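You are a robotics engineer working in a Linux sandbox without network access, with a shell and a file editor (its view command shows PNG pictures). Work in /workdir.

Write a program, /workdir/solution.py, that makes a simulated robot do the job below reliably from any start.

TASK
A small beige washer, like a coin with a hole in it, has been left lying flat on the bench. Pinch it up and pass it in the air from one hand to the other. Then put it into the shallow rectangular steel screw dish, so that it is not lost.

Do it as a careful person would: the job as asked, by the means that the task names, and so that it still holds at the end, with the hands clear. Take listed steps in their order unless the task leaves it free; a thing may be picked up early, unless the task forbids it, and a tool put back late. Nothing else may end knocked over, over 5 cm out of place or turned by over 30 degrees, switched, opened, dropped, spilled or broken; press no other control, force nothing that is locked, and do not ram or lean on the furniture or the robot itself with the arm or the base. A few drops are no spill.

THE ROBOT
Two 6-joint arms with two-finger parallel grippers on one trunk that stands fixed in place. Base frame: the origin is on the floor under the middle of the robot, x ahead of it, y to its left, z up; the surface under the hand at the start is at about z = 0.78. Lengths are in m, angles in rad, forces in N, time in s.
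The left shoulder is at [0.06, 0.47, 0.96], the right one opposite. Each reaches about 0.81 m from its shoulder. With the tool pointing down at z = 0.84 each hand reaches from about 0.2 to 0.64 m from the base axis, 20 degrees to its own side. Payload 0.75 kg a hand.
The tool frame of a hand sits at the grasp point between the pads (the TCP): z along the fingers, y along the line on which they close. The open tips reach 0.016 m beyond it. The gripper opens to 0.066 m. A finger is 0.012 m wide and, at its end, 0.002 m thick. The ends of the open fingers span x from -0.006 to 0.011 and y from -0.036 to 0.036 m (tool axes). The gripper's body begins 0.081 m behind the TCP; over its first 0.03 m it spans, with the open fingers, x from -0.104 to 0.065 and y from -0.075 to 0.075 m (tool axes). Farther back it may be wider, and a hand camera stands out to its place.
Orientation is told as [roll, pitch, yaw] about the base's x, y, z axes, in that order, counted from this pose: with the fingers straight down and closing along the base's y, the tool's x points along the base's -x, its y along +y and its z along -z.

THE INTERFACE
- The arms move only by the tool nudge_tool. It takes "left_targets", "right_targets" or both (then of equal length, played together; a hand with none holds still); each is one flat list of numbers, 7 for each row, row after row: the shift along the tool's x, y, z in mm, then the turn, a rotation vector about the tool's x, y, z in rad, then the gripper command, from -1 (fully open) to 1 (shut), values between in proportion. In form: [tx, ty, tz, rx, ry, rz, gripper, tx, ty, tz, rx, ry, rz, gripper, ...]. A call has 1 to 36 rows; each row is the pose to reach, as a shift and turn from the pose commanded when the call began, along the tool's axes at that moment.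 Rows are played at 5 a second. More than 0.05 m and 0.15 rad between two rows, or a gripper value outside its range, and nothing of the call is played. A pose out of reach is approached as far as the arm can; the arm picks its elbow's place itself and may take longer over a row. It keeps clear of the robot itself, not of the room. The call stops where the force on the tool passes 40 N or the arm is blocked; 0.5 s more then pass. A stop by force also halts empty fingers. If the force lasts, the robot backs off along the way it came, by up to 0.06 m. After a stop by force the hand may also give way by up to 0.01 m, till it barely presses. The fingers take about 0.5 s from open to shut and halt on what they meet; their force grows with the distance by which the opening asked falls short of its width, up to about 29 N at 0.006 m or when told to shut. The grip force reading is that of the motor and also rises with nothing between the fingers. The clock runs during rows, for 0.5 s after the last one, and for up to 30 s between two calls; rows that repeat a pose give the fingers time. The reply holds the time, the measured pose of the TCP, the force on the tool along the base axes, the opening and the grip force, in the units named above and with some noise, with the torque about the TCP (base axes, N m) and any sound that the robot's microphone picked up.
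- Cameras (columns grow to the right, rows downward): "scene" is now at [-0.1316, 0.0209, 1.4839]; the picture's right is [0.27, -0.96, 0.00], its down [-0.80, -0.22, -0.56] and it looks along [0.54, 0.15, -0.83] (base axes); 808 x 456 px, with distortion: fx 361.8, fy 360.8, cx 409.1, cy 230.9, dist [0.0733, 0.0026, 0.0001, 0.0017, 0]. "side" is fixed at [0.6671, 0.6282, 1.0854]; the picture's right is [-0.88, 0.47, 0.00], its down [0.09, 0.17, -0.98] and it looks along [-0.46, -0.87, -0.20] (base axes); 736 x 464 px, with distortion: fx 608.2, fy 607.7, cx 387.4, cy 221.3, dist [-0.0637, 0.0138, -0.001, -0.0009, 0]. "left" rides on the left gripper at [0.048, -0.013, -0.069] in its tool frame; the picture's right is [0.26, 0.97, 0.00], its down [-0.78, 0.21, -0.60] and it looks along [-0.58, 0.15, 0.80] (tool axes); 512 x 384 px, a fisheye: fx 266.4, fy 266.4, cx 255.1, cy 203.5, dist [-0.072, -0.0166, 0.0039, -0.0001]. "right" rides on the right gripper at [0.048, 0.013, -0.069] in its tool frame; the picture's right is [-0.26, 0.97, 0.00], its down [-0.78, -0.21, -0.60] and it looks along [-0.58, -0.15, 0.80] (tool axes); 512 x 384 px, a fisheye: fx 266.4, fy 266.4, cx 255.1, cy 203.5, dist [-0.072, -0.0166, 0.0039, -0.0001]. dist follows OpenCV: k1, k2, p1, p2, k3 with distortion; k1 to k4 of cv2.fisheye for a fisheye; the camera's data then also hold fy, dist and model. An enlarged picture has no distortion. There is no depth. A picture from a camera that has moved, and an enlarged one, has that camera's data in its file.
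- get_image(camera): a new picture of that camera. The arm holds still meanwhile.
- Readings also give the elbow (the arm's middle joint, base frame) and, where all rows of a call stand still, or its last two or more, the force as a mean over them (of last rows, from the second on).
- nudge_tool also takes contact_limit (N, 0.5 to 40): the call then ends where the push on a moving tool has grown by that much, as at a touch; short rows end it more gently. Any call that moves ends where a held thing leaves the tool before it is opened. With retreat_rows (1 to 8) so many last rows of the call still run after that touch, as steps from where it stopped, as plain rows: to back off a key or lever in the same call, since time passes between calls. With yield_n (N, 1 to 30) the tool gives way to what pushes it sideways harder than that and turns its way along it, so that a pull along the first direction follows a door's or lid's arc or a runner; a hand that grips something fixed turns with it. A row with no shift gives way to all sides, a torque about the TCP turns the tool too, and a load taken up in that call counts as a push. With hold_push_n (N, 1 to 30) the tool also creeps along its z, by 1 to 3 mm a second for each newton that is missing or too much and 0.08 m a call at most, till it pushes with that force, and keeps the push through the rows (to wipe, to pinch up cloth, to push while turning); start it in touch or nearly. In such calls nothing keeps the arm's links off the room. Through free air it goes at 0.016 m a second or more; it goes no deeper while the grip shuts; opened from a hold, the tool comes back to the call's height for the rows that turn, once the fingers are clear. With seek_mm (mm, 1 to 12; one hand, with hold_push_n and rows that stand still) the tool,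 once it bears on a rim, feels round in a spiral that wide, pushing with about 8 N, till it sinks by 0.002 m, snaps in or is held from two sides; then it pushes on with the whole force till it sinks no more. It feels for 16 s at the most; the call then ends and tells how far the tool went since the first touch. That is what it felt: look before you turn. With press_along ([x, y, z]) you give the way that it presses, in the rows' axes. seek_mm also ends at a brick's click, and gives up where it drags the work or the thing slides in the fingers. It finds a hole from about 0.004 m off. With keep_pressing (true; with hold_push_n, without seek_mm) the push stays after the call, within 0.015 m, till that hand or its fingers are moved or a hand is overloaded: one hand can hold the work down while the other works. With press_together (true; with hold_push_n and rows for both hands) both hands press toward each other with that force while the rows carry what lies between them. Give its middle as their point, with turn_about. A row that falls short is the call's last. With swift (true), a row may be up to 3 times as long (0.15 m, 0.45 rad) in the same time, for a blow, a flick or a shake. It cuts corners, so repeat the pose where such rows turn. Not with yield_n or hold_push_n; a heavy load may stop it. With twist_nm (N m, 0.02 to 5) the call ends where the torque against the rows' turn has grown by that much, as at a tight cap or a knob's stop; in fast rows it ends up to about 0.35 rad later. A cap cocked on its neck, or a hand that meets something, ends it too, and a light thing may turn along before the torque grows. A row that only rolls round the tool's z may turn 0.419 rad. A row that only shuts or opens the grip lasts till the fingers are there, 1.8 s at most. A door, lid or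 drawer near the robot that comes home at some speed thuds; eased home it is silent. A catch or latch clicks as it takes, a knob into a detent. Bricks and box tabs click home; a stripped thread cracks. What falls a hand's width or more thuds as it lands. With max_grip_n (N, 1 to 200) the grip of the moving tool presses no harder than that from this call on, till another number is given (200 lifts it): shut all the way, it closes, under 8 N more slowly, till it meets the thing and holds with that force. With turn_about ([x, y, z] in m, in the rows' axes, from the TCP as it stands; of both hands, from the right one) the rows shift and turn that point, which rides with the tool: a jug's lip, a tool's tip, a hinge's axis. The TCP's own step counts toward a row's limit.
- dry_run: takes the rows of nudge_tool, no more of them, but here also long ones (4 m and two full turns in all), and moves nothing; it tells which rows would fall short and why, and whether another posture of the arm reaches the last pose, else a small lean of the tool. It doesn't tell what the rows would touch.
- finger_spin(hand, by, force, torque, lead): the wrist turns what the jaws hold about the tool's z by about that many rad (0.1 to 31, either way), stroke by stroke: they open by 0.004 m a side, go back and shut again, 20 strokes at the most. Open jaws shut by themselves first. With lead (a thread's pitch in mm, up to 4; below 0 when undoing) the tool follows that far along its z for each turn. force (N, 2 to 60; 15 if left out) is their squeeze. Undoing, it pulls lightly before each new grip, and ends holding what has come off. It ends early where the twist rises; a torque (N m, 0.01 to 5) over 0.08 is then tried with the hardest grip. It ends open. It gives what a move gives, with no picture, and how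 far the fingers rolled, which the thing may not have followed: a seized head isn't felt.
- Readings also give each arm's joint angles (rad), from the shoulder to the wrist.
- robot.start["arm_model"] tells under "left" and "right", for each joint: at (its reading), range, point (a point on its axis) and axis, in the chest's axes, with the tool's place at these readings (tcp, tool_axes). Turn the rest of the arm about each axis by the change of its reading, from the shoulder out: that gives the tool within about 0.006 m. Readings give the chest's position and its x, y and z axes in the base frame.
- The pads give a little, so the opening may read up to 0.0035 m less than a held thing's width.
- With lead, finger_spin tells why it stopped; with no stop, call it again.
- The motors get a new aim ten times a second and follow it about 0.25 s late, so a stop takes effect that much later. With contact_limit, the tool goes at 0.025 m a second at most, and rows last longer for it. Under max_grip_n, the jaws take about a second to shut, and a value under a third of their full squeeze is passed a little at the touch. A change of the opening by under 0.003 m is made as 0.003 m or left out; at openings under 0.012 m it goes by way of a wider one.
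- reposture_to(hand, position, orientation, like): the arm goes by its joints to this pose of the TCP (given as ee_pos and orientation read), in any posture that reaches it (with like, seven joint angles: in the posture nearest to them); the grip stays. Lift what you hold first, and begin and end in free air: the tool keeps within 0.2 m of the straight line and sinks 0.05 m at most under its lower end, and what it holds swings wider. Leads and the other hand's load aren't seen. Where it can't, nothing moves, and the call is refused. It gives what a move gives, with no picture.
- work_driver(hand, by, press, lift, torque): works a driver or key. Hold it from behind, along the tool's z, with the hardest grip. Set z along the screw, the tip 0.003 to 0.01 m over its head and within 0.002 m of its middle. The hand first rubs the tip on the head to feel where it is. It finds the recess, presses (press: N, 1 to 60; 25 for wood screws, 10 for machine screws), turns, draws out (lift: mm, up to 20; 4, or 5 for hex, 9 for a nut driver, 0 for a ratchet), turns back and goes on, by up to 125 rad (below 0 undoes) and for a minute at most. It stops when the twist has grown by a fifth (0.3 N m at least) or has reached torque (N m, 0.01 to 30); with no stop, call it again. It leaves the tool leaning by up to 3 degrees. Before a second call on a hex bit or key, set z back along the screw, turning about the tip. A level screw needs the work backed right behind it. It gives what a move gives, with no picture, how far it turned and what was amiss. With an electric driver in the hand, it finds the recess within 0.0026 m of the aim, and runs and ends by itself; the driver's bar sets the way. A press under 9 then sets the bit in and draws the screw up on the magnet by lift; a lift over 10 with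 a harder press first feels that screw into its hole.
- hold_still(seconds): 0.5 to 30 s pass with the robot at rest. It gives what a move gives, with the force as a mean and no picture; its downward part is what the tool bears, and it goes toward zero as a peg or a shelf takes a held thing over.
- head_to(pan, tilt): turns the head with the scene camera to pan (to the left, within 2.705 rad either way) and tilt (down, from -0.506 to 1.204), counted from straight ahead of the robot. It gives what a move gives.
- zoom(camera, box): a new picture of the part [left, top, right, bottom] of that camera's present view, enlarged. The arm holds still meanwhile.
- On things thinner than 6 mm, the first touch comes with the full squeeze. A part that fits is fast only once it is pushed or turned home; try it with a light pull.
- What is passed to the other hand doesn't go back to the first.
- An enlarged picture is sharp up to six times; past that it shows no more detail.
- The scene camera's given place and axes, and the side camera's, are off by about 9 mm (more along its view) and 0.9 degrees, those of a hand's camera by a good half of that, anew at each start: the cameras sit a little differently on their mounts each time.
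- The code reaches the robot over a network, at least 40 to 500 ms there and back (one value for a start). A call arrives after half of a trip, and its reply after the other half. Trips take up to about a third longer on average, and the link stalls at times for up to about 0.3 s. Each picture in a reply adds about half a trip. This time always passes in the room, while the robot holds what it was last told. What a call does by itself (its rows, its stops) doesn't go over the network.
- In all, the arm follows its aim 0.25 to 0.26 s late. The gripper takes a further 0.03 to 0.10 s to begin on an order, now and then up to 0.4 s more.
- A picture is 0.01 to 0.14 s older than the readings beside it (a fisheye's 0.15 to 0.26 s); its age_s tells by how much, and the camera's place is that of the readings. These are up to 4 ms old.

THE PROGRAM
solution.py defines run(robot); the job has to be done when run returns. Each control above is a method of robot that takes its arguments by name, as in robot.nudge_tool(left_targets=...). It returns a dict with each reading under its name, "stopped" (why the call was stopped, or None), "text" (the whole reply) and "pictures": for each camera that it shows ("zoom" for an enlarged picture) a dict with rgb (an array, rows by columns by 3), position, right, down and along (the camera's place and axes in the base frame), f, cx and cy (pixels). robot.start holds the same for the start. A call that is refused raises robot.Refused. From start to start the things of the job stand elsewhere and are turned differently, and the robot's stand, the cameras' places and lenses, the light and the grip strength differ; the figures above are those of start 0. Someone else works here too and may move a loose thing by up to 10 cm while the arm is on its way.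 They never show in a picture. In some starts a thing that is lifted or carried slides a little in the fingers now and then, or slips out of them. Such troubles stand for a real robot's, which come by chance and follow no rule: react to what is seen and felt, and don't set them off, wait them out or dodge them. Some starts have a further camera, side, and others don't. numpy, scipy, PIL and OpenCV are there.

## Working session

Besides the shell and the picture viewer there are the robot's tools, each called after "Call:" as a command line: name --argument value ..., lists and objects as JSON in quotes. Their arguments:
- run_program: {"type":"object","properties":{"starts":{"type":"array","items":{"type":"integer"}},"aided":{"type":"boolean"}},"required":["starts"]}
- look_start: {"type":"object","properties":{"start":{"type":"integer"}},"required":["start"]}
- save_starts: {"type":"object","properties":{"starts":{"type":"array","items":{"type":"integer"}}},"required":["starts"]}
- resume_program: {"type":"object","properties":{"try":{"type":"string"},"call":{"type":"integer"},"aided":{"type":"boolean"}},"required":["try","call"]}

Start 0 reads:
clock: 0.0
left_ee_pos: [0.3172, 0.1581, 1.0426]
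left_orientation: [0.009, 0.007, -0.002]
left_wrist_force: [-0.5, 0.6, -0.1]
left_torque: [0.08, 0.01, -0.02]
left_opening: 0.0659
left_gripper_force: 0.0
left_joint angles: [0.881, 0.159, 0.0, 1.426, 0.002, 1.567, 0.88]
left_elbow: [0.1281, 0.388, 1.247]
right_ee_pos: [0.3366, -0.1086, 0.9802]
right_orientation: [-0.009, 0.005, 0.001]
right_wrist_force: [0.8, 0.4, -0.3]
right_torque: [0.01, -0.04, -0.02]
right_opening: 0.0659
right_gripper_force: 0.0
right_joint angles: [0.918, 0.354, 0.0, 1.354, 0.0, 1.445, 0.916]
right_elbow: [0.157, -0.343, 1.2212]
chest position: [-0.0, -0.0001, 0.96]
chest axes: [[1.0, -0.0002, 0.0], [0.0002, 1.0, 0.0], [0.0, 0.0, 1.0]]
head pan, tilt: [0.271, 0.976]
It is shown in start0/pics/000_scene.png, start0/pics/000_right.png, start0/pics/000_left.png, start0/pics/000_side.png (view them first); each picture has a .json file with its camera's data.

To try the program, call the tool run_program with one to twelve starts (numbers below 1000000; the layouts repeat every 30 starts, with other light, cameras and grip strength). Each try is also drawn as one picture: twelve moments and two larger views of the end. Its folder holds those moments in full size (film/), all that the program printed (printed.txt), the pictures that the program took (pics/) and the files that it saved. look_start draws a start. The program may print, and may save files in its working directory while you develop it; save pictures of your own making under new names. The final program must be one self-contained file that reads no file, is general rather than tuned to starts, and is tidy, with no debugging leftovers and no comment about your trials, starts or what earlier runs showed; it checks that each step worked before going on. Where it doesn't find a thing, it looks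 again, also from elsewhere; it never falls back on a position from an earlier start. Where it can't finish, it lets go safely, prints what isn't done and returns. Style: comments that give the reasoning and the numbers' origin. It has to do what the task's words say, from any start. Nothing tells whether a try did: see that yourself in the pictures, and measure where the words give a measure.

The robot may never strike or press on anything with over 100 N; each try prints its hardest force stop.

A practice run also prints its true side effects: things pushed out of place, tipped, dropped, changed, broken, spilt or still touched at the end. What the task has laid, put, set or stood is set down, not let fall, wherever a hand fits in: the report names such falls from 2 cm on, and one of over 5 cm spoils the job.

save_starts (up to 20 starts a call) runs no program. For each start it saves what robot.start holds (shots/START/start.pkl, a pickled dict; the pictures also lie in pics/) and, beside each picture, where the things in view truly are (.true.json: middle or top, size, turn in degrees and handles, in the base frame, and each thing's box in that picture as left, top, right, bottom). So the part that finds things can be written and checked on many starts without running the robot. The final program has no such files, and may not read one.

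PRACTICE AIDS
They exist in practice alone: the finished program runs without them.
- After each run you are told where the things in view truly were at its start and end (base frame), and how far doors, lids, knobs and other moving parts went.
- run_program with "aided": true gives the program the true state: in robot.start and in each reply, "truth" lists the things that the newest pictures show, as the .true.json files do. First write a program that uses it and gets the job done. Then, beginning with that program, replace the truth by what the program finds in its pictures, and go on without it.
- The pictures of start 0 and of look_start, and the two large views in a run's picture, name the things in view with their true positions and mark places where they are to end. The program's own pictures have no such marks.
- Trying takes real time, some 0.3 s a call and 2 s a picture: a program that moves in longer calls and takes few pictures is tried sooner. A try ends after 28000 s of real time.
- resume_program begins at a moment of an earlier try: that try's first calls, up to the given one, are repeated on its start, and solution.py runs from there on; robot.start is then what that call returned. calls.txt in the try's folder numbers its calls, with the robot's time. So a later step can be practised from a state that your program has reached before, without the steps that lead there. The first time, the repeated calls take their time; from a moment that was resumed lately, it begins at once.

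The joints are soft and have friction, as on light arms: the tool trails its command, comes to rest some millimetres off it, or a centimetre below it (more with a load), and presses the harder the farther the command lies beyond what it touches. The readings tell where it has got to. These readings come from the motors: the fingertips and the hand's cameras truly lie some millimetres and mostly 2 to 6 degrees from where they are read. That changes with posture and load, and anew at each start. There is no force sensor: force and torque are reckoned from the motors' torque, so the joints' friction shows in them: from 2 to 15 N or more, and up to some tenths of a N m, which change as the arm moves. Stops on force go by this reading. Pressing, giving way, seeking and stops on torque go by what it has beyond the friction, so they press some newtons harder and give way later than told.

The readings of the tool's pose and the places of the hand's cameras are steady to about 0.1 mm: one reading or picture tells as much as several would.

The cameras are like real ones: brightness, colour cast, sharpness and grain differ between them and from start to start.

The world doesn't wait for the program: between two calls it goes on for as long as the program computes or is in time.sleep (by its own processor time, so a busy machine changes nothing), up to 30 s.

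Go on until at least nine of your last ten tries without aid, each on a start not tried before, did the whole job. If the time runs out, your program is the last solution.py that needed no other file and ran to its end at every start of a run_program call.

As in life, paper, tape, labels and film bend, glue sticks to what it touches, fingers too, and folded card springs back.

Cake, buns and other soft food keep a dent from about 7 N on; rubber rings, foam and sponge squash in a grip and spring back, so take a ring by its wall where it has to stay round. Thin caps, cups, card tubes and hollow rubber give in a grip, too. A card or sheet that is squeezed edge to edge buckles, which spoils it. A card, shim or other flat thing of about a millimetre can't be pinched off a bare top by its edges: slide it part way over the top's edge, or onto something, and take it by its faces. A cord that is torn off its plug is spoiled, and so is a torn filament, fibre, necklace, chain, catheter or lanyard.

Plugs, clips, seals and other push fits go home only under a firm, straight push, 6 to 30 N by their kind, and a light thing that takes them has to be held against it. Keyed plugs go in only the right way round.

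```bash
cd /workdir; ls -laR . | head -50; cat start0/pics/*.json; nproc; free -g; python3 -c "import cv2, numpy, scipy; print(cv2.__version__, numpy.__version__, scipy.__version__)"; python3 --version
```

```text
.:
total 16
drwxr-xr-x  4 agent agent 4096 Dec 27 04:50 .
drwxr-xr-x 22 root  root  4096 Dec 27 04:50 ..
drwxr-xr-x  2 agent agent 4096 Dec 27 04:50 pics
drwxr-xr-x  3 agent agent 4096 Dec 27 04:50 start0

./pics:
total 8
drwxr-xr-x 2 agent agent 4096 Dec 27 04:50 .
drwxr-xr-x 4 agent agent 4096 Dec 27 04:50 ..

./start0:
total 12
drwxr-xr-x 3 agent agent 4096 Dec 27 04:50 .
drwxr-xr-x 4 agent agent 4096 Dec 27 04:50 ..
drwxr-xr-x 2 agent agent 4096 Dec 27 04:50 pics

./start0/pics:
total 1536
drwxr-xr-x 2 agent agent   4096 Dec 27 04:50 .
drwxr-xr-x 3 agent agent   4096 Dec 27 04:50 ..
-rw-r--r-- 1 agent agent    273 Jan  1  1970 000_left.json
-rw-r--r-- 1 agent agent 275328 Jan  1  1970 000_left.png
-rw-r--r-- 1 agent agent    276 Jan  1  1970 000_right.json
-rw-r--r-- 1 agent agent 269119 Jan  1  1970 000_right.png
-rw-r--r-- 1 agent agent    276 Jan  1  1970 000_scene.json
-rw-r--r-- 1 agent agent 573329 Jan  1  1970 000_scene.png
-rw-r--r-- 1 agent agent    277 Jan  1  1970 000_side.json
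-rw-r--r-- 1 agent agent 423596 Jan  1  1970 000_side.png
{"position": [0.2701, 0.1457, 1.1123], "right": [-0.2546, 0.967, 0.0098], "down": [0.7791, 0.1991, 0.5944], "along": [0.5729, 0.159, -0.8041], "f": 266.4, "cx": 255.1, "cy": 203.5, "fy": 266.4, "dist": [-0.072, -0.0166, 0.0039, -0.0001], "model": "fisheye", "age_s": 0.231}{"position": [0.2892, -0.0956, 1.0505], "right": [0.2552, 0.9668, -0.0083], "down": [0.7776, -0.2002, 0.596], "along": [0.5747, -0.1585, -0.8029], "f": 266.4, "cx": 255.1, "cy": 203.5, "fy": 266.4, "dist": [-0.072, -0.0166, 0.0039, -0.0001], "model": "fisheye", "age_s": 0.25}{"position": [-0.1316, 0.0209, 1.4839], "right": [0.2663, -0.9639, 0.0], "down": [-0.7985, -0.2206, -0.5601], "along": [0.5399, 0.1491, -0.8284], "f": 361.8, "cx": 409.1, "cy": 230.9, "fy": 360.8, "dist": [0.0733, 0.0026, 0.0001, 0.0017, 0], "model": "radial", "age_s": 0.018}{"position": [0.6671, 0.6282, 1.0854], "right": [-0.8849, 0.4658, 0.0], "down": [0.0916, 0.1739, -0.9805], "along": [-0.4567, -0.8676, -0.1965], "f": 608.2, "cx": 387.4, "cy": 221.3, "fy": 607.7, "dist": [-0.0637, 0.0138, -0.001, -0.0009, 0], "model": "radial", "age_s": 0.119}2
               total        used        free      shared  buff/cache   available
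Mem:               3           0           3           0           0           3
Swap:              0           0           0
4.12.0 2.3.5 1.16.1
Python 3.13.15
```

View /workdir/start0/pics/000_scene.png

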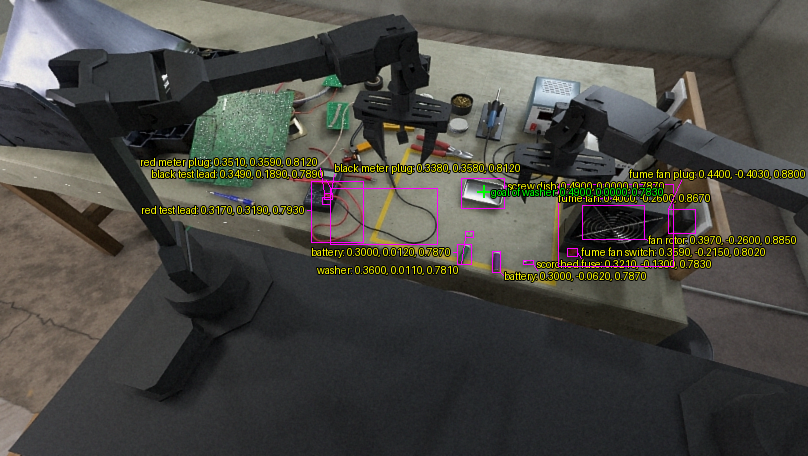

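View /workdir/start0/pics/000_right.png

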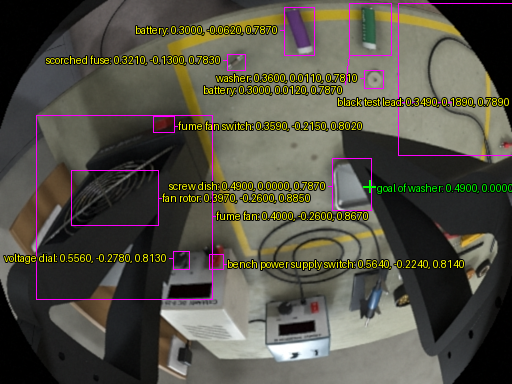

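View /workdir/start0/pics/000_left.png

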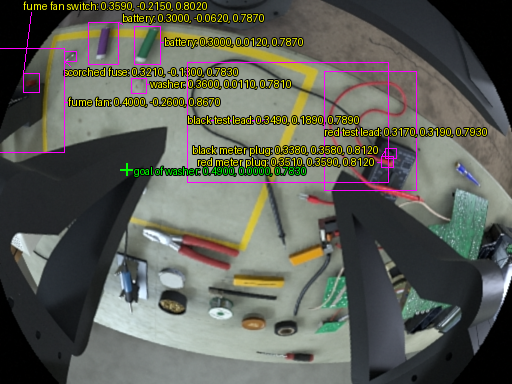

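View /workdir/start0/pics/000_side.png

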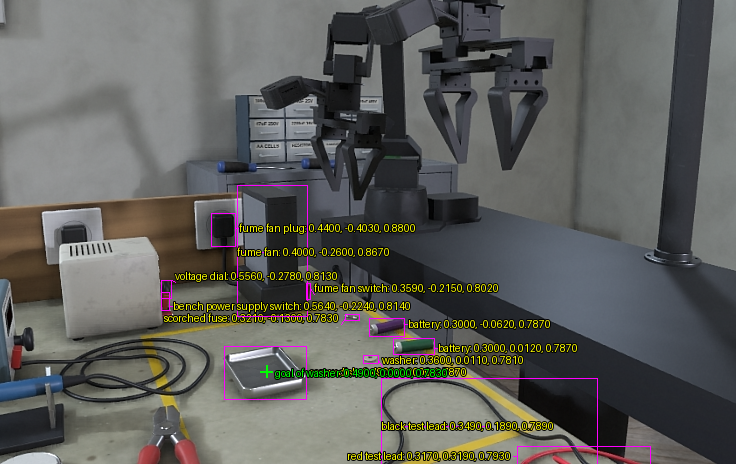

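Call:
save_starts --starts '[0,1,2,3,4,5,6,7,8,9,10,11,12,13,14,15,16,17,18,19]'

```text
shots/0: start.pkl, pics/000_scene.true.json, pics/000_right.true.json, pics/000_left.true.json, pics/000_side.true.json
shots/1: start.pkl, pics/000_scene.true.json, pics/000_right.true.json, pics/000_left.true.json, pics/000_side.true.json
shots/2: start.pkl, pics/000_scene.true.json, pics/000_right.true.json, pics/000_left.true.json, pics/000_side.true.json
shots/3: start.pkl, pics/000_scene.true.json, pics/000_right.true.json, pics/000_left.true.json, pics/000_side.true.json
shots/4: start.pkl, pics/000_scene.true.json, pics/000_right.true.json, pics/000_left.true.json, pics/000_side.true.json
shots/5: start.pkl, pics/000_scene.true.json, pics/000_right.true.json, pics/000_left.true.json, pics/000_side.true.json
shots/6: start.pkl, pics/000_scene.true.json, pics/000_right.true.json, pics/000_left.true.json, pics/000_side.true.json
shots/7: start.pkl, pics/000_scene.true.json, pics/000_right.true.json, pics/000_left.true.json, pics/000_side.true.json
shots/8: start.pkl, pics/000_scene.true.json, pics/000_right.true.json, pics/000_left.true.json, pics/000_side.true.json
shots/9: start.pkl, pics/000_scene.true.json, pics/000_right.true.json, pics/000_left.true.json, pics/000_side.true.json
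shots/10: start.pkl, pics/000_scene.true.json, pics/000_right.true.json, pics/000_left.true.json, pics/000_side.true.json
shots/11: start.pkl, pics/000_scene.true.json, pics/000_right.true.json, pics/000_left.true.json, pics/000_side.true.json
shots/12: start.pkl, pics/000_scene.true.json, pics/000_right.true.json, pics/000_left.true.json, pics/000_side.true.json
shots/13: start.pkl, pics/000_scene.true.json, pics/000_right.true.json, pics/000_left.true.json, pics/000_side.true.json
shots/14: start.pkl, pics/000_scene.true.json, pics/000_right.true.json, pics/000_left.true.json, pics/000_side.true.json
shots/15: start.pkl, pics/000_scene.true.json, pics/000_right.true.json, pics/000_left.true.json, pics/000_side.true.json
shots/16: start.pkl, pics/000_scene.true.json, pics/000_right.true.json, pics/000_left.true.json, pics/000_side.true.json
shots/17: start.pkl, pics/000_scene.true.json, pics/000_right.true.json, pics/000_left.true.json, pics/000_side.true.json
shots/18: start.pkl, pics/000_scene.true.json, pics/000_right.true.json, pics/000_left.true.json, pics/000_side.true.json
shots/19: start.pkl, pics/000_scene.true.json, pics/000_right.true.json, pics/000_left.true.json, pics/000_side.true.json
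```

Call:
save_starts --starts '[20,21,22,23,24,25,26,27,28,29]'

```text
shots/20: start.pkl, pics/000_scene.true.json, pics/000_right.true.json, pics/000_left.true.json, pics/000_side.true.json
shots/21: start.pkl, pics/000_scene.true.json, pics/000_right.true.json, pics/000_left.true.json, pics/000_side.true.json
shots/22: start.pkl, pics/000_scene.true.json, pics/000_right.true.json, pics/000_left.true.json, pics/000_side.true.json
shots/23: start.pkl, pics/000_scene.true.json, pics/000_right.true.json, pics/000_left.true.json, pics/000_side.true.json
shots/24: start.pkl, pics/000_scene.true.json, pics/000_right.true.json, pics/000_left.true.json, pics/000_side.true.json
shots/25: start.pkl, pics/000_scene.true.json, pics/000_right.true.json, pics/000_left.true.json, pics/000_side.true.json
shots/26: start.pkl, pics/000_scene.true.json, pics/000_right.true.json, pics/000_left.true.json, pics/000_side.true.json
shots/27: start.pkl, pics/000_scene.true.json, pics/000_right.true.json, pics/000_left.true.json, pics/000_side.true.json
shots/28: start.pkl, pics/000_scene.true.json, pics/000_right.true.json, pics/000_left.true.json, pics/000_side.true.json
shots/29: start.pkl, pics/000_scene.true.json, pics/000_right.true.json, pics/000_left.true.json, pics/000_side.true.json
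```

```bash
cd /workdir; ls -R shots/0; cat shots/0/pics/000_scene.true.json; python3 -c "
import pickle
d=pickle.load(open('shots/0/start.pkl','rb'))
for k,v in d.items():
    if k=='pictures':
        for c,p in v.items(): print(c,{a:(b.shape if a=='rgb' else b) for a,b in p.items()})
    else: print(k,':',v)
"
```

```text
shots/0:
pics
start.pkl

shots/0/pics:
000_left.json
000_left.png
000_left.true.json
000_right.json
000_right.png
000_right.true.json
000_scene.json
000_scene.png
000_scene.true.json
000_side.json
000_side.png
000_side.true.json
{"time_s": 0.0, "things": [{"name": "washer", "centre": [0.36, 0.011, 0.781], "size": [0.018, 0.018, 0.003], "yaw": 112.0, "tilt": 0, "foot_top_z": [0.78, 0.783], "box": [465, 231, 473, 237]}, {"name": "screw dish", "top": [0.49, 0.0, 0.783], "size": [0.084, 0.056], "yaw": -90.0}, {"name": "fan rotor", "centre": [0.397, -0.26, 0.885], "moves": "turns", "axis": [1.0, 0.0, 0.0], "pivot": [0.397, -0.26, 0.885], "now": -0.0, "shut_open": [0.0, 360.0], "box": [582, 205, 644, 239]}, {"name": "scorched fuse", "centre": [0.321, -0.13, 0.783], "size": [0.02, 0.005, 0.005], "yaw": -60.0, "tilt": 15, "foot_top_z": [0.779, 0.786], "box": [523, 260, 533, 264]}, {"name": "battery", "centre": [0.3, -0.062, 0.787], "size": [0.05, 0.014, 0.014], "yaw": 5.0, "tilt": 15, "foot_top_z": [0.778, 0.795], "box": [492, 251, 500, 272]}, {"name": "fume fan switch", "centre": [0.359, -0.215, 0.802], "handles": [[0.355, -0.215, 0.802]], "moves": "turns", "axis": [0.0, 1.0, 0.0], "pivot": [0.363, -0.215, 0.803], "now": -12.0, "shut_open": [-12.0, 12.0], "box": [567, 248, 577, 256]}, {"name": "fume fan", "centre": [0.4, -0.26, 0.867], "size": [0.14, 0.07, 0.175], "yaw": -90.0, "tilt": 0, "foot_top_z": [0.78, 0.955], "box": [558, 184, 673, 266]}, {"name":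 "battery", "centre": [0.3, 0.012, 0.787], "size": [0.05, 0.014, 0.014], "yaw": -10.0, "tilt": 15, "foot_top_z": [0.778, 0.795], "box": [457, 244, 471, 264]}, {"name": "black test lead", "centre": [0.349, 0.189, 0.789], "corners": [[0.448, 0.22, 0.784], [0.339, 0.349, 0.82], [0.304, 0.119, 0.782], [0.377, 0.096, 0.782]], "top_z": 0.821, "box": [330, 188, 437, 244]}, {"name": "screw dish", "centre": [0.49, 0.0, 0.787], "size": [0.1, 0.07, 0.014], "yaw": -90.0, "tilt": 0, "foot_top_z": [0.78, 0.794], "box": [461, 178, 504, 208]}, {"name": "red test lead", "centre": [0.317, 0.319, 0.793], "corners": [[0.389, 0.362, 0.825], [0.259, 0.368, 0.781], [0.271, 0.294, 0.782], [0.355, 0.282, 0.786]], "top_z": 0.829, "box": [311, 181, 363, 242]}, {"name": "bench power supply switch", "centre": [0.564, -0.224, 0.814], "handles": [[0.559, -0.224, 0.814]], "moves": "turns", "axis": [0.0, 1.0, 0.0], "pivot": [0.568, -0.224, 0.815], "now": -12.0, "shut_open": [-12.0, 12.0]}, {"name": "black meter plug", "centre": [0.338, 0.358, 0.812], "size": [0.018, 0.008, 0.026], "yaw": -84.0, "tilt": 0, "foot_top_z": [0.799, 0.825], "box": [322, 197, 330, 204]}, {"name": "red meter plug", "centre": [0.351, 0.359, 0.812], "size": [0.018, 0.008, 0.026], "yaw": -84.0, "tilt": 0, "foot_top_z": [0.799, 0.825], "box": [324, 193, 332, 199]}, {"name": "fume fan plug", "centre": [0.44, -0.403, 0.88], "size": [0.036, 0.04, 0.043], "yaw": 180.0, "tilt": 90, "foot_top_z": [0.86, 0.9], "box": [668, 209, 695, 233]}, {"name": "voltage dial", "centre": [0.556, -0.278, 0.813], "handles": [[0.553, -0.278, 0.813]], "moves": "turns", "axis": [1.0, 0.0, 0.0], "pivot": [0.569, -0.278, 0.813], "now": 0.0, "shut_open": [0.0, 270.0]}]}stopped : None
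text : clock: 0.0
left_ee_pos: [0.3172, 0.1581, 1.0426]
left_orientation: [0.009, 0.007, -0.002]
left_wrist_force: [-0.5, 0.6, -0.1]
left_torque: [0.08, 0.01, -0.02]
left_opening: 0.0659
left_gripper_force: 0.0
left_joint angles: [0.881, 0.159, 0.0, 1.426, 0.002, 1.567, 0.88]
left_elbow: [0.1281, 0.388, 1.247]
right_ee_pos: [0.3366, -0.1086, 0.9802]
right_orientation: [-0.009, 0.005, 0.001]
right_wrist_force: [0.8, 0.4, -0.3]
right_torque: [0.01, -0.04, -0.02]
right_opening: 0.0659
right_gripper_force: 0.0
right_joint angles: [0.918, 0.354, 0.0, 1.354, 0.0, 1.445, 0.916]
right_elbow: [0.157, -0.343, 1.2212]
chest position: [-0.0, -0.0001, 0.96]
chest axes: [[1.0, -0.0002, 0.0], [0.0002, 1.0, 0.0], [0.0, 0.0, 1.0]]
head pan, tilt: [0.271, 0.976]
clock : 0.0
left_ee_pos : [0.3172, 0.1581, 1.0426]
left_orientation : [0.009, 0.007, -0.002]
left_wrist_force : [-0.5, 0.6, -0.1]
left_torque : [0.08, 0.01, -0.02]
left_opening : 0.0659
left_gripper_force : 0.0
left_joint angles : [0.881, 0.159, 0.0, 1.426, 0.002, 1.567, 0.88]
left_elbow : [0.1281, 0.388, 1.247]
right_ee_pos : [0.3366, -0.1086, 0.9802]
right_orientation : [-0.009, 0.005, 0.001]
right_wrist_force : [0.8, 0.4, -0.3]
right_torque : [0.01, -0.04, -0.02]
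right_opening : 0.0659
right_gripper_force : 0.0
right_joint angles : [0.918, 0.354, 0.0, 1.354, 0.0, 1.445, 0.916]
right_elbow : [0.157, -0.343, 1.2212]
chest position : [-0.0, -0.0001, 0.96]
chest axes : [[1.0, -0.0002, 0.0], [0.0002, 1.0, 0.0], [0.0, 0.0, 1.0]]
head pan, tilt : [0.271, 0.976]
scene {'position': array([-0.1316,  0.0209,  1.4839]), 'right': array([ 0.2663, -0.9639,  0.    ]), 'down': array([-0.7985, -0.2206, -0.5601]), 'along': array([ 0.5399,  0.1491, -0.8284]), 'f': 361.8, 'cx': 409.1, 'cy': 230.9, 'fy': 360.8, 'dist': array([0.0733, 0.0026, 0.0001, 0.0017, 0.    ]), 'model': 'radial', 'age_s': 0.018, 'rgb': (456, 808, 3)}
right {'position': array([ 0.2892, -0.0956,  1.0505]), 'right': array([ 0.2552,  0.9668, -0.0083]), 'down': array([ 0.7776, -0.2002,  0.596 ]), 'along': array([ 0.5747, -0.1585, -0.8029]), 'f': 266.4, 'cx': 255.1, 'cy': 203.5, 'fy': 266.4, 'dist': array([-0.072 , -0.0166,  0.0039, -0.0001]), 'model': 'fisheye', 'age_s': 0.25, 'rgb': (384, 512, 3)}
left {'position': array([0.2701, 0.1457, 1.1123]), 'right': array([-0.2546,  0.967 ,  0.0098]), 'down': array([0.7791, 0.1991, 0.5944]), 'along': array([ 0.5729,  0.159 , -0.8041]), 'f': 266.4, 'cx': 255.1, 'cy': 203.5, 'fy': 266.4, 'dist': array([-0.072 , -0.0166,  0.0039, -0.0001]), 'model': 'fisheye', 'age_s': 0.231, 'rgb': (384, 512, 3)}
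side {'position': array([0.6671, 0.6282, 1.0854]), 'right': array([-0.8849,  0.4658,  0.    ]), 'down': array([ 0.0916,  0.1739, -0.9805]), 'along': array([-0.4567, -0.8676, -0.1965]), 'f': 608.2, 'cx': 387.4, 'cy': 221.3, 'fy': 607.7, 'dist': array([-0.0637,  0.0138, -0.001 , -0.0009,  0.    ]), 'model': 'radial', 'age_s': 0.119, 'rgb': (464, 736, 3)}
arm_model : {'left': {'at': [0.88052, 0.15935, 0.0, 1.42611, 0.00105, 1.56713, 0.87895], 'range': [[-3.05433, 3.05433], [-1.81514, 1.22173], [0.0, 0.0], [0.03491, 3.10669], [-3.05433, 3.05433], [-1.8326, 2.19911], [-3.05433, 3.05433]], 'point': [[0.06, 0.47, -0.048], [0.06, 0.47, 0.0], [0.06, 0.47, 0.0], [0.1278, 0.3879, 0.2867], [0.2551, 0.2337, 0.2838], [0.3187, 0.1566, 0.2823], [0.3179, 0.1575, 0.1776]], 'axis': [[0.0, 0.0, -1.0], [0.7711, 0.6367, 0.0], [0.0, 0.0, 0.0], [0.7711, 0.6367, 0.0], [-0.6366, 0.771, 0.0148], [0.7711, 0.6367, -0.001], [0.0079, -0.008, 0.9999]], 'slides': [False, False, False, False, False, False, False], 'tcp': [0.3173, 0.1582, 0.0826], 'tool_axes': [[-1.0, 0.0007, 0.0071], [0.0008, 1.0, 0.008], [-0.0071, 0.008, -0.9999]]}, 'right': {'at': [0.91787, 0.3536, 0.0, 1.35368, -0.0007, 1.44426, 0.91543], 'range': [[-3.05433, 3.05433], [-1.81514, 1.22173], [0.0, 0.0], [0.03491, 3.10669], [-3.05433, 3.05433], [-1.8326, 2.19911], [-3.05433, 3.05433]], 'point': [[0.06, -0.47, -0.0481], [0.06, -0.47, 0.0], [0.06, -0.47, 0.0], [0.157, -0.3431, 0.2608], [0.2774, -0.1857, 0.2336], [0.3376, -0.1071, 0.22], [0.3371, -0.1079, 0.1153]], 'axis': [[0.0, 0.0, 1.0], [-0.7943, 0.6075, 0.0], [0.0, 0.0, 0.0], [-0.7943, 0.6075, 0.0], [0.6019, 0.7869, -0.1359], [-0.7943, 0.6075, -0.0008], [-0.0054, -0.0083, -1.0]], 'slides': [False, False, False, False, False, False, False], 'tcp': [0.3366, -0.1087, 0.0203], 'tool_axes':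 [[-1.0, -0.0017, 0.0046], [-0.0017, 1.0, -0.0083], [-0.0046, -0.0083, -1.0]]}}
```

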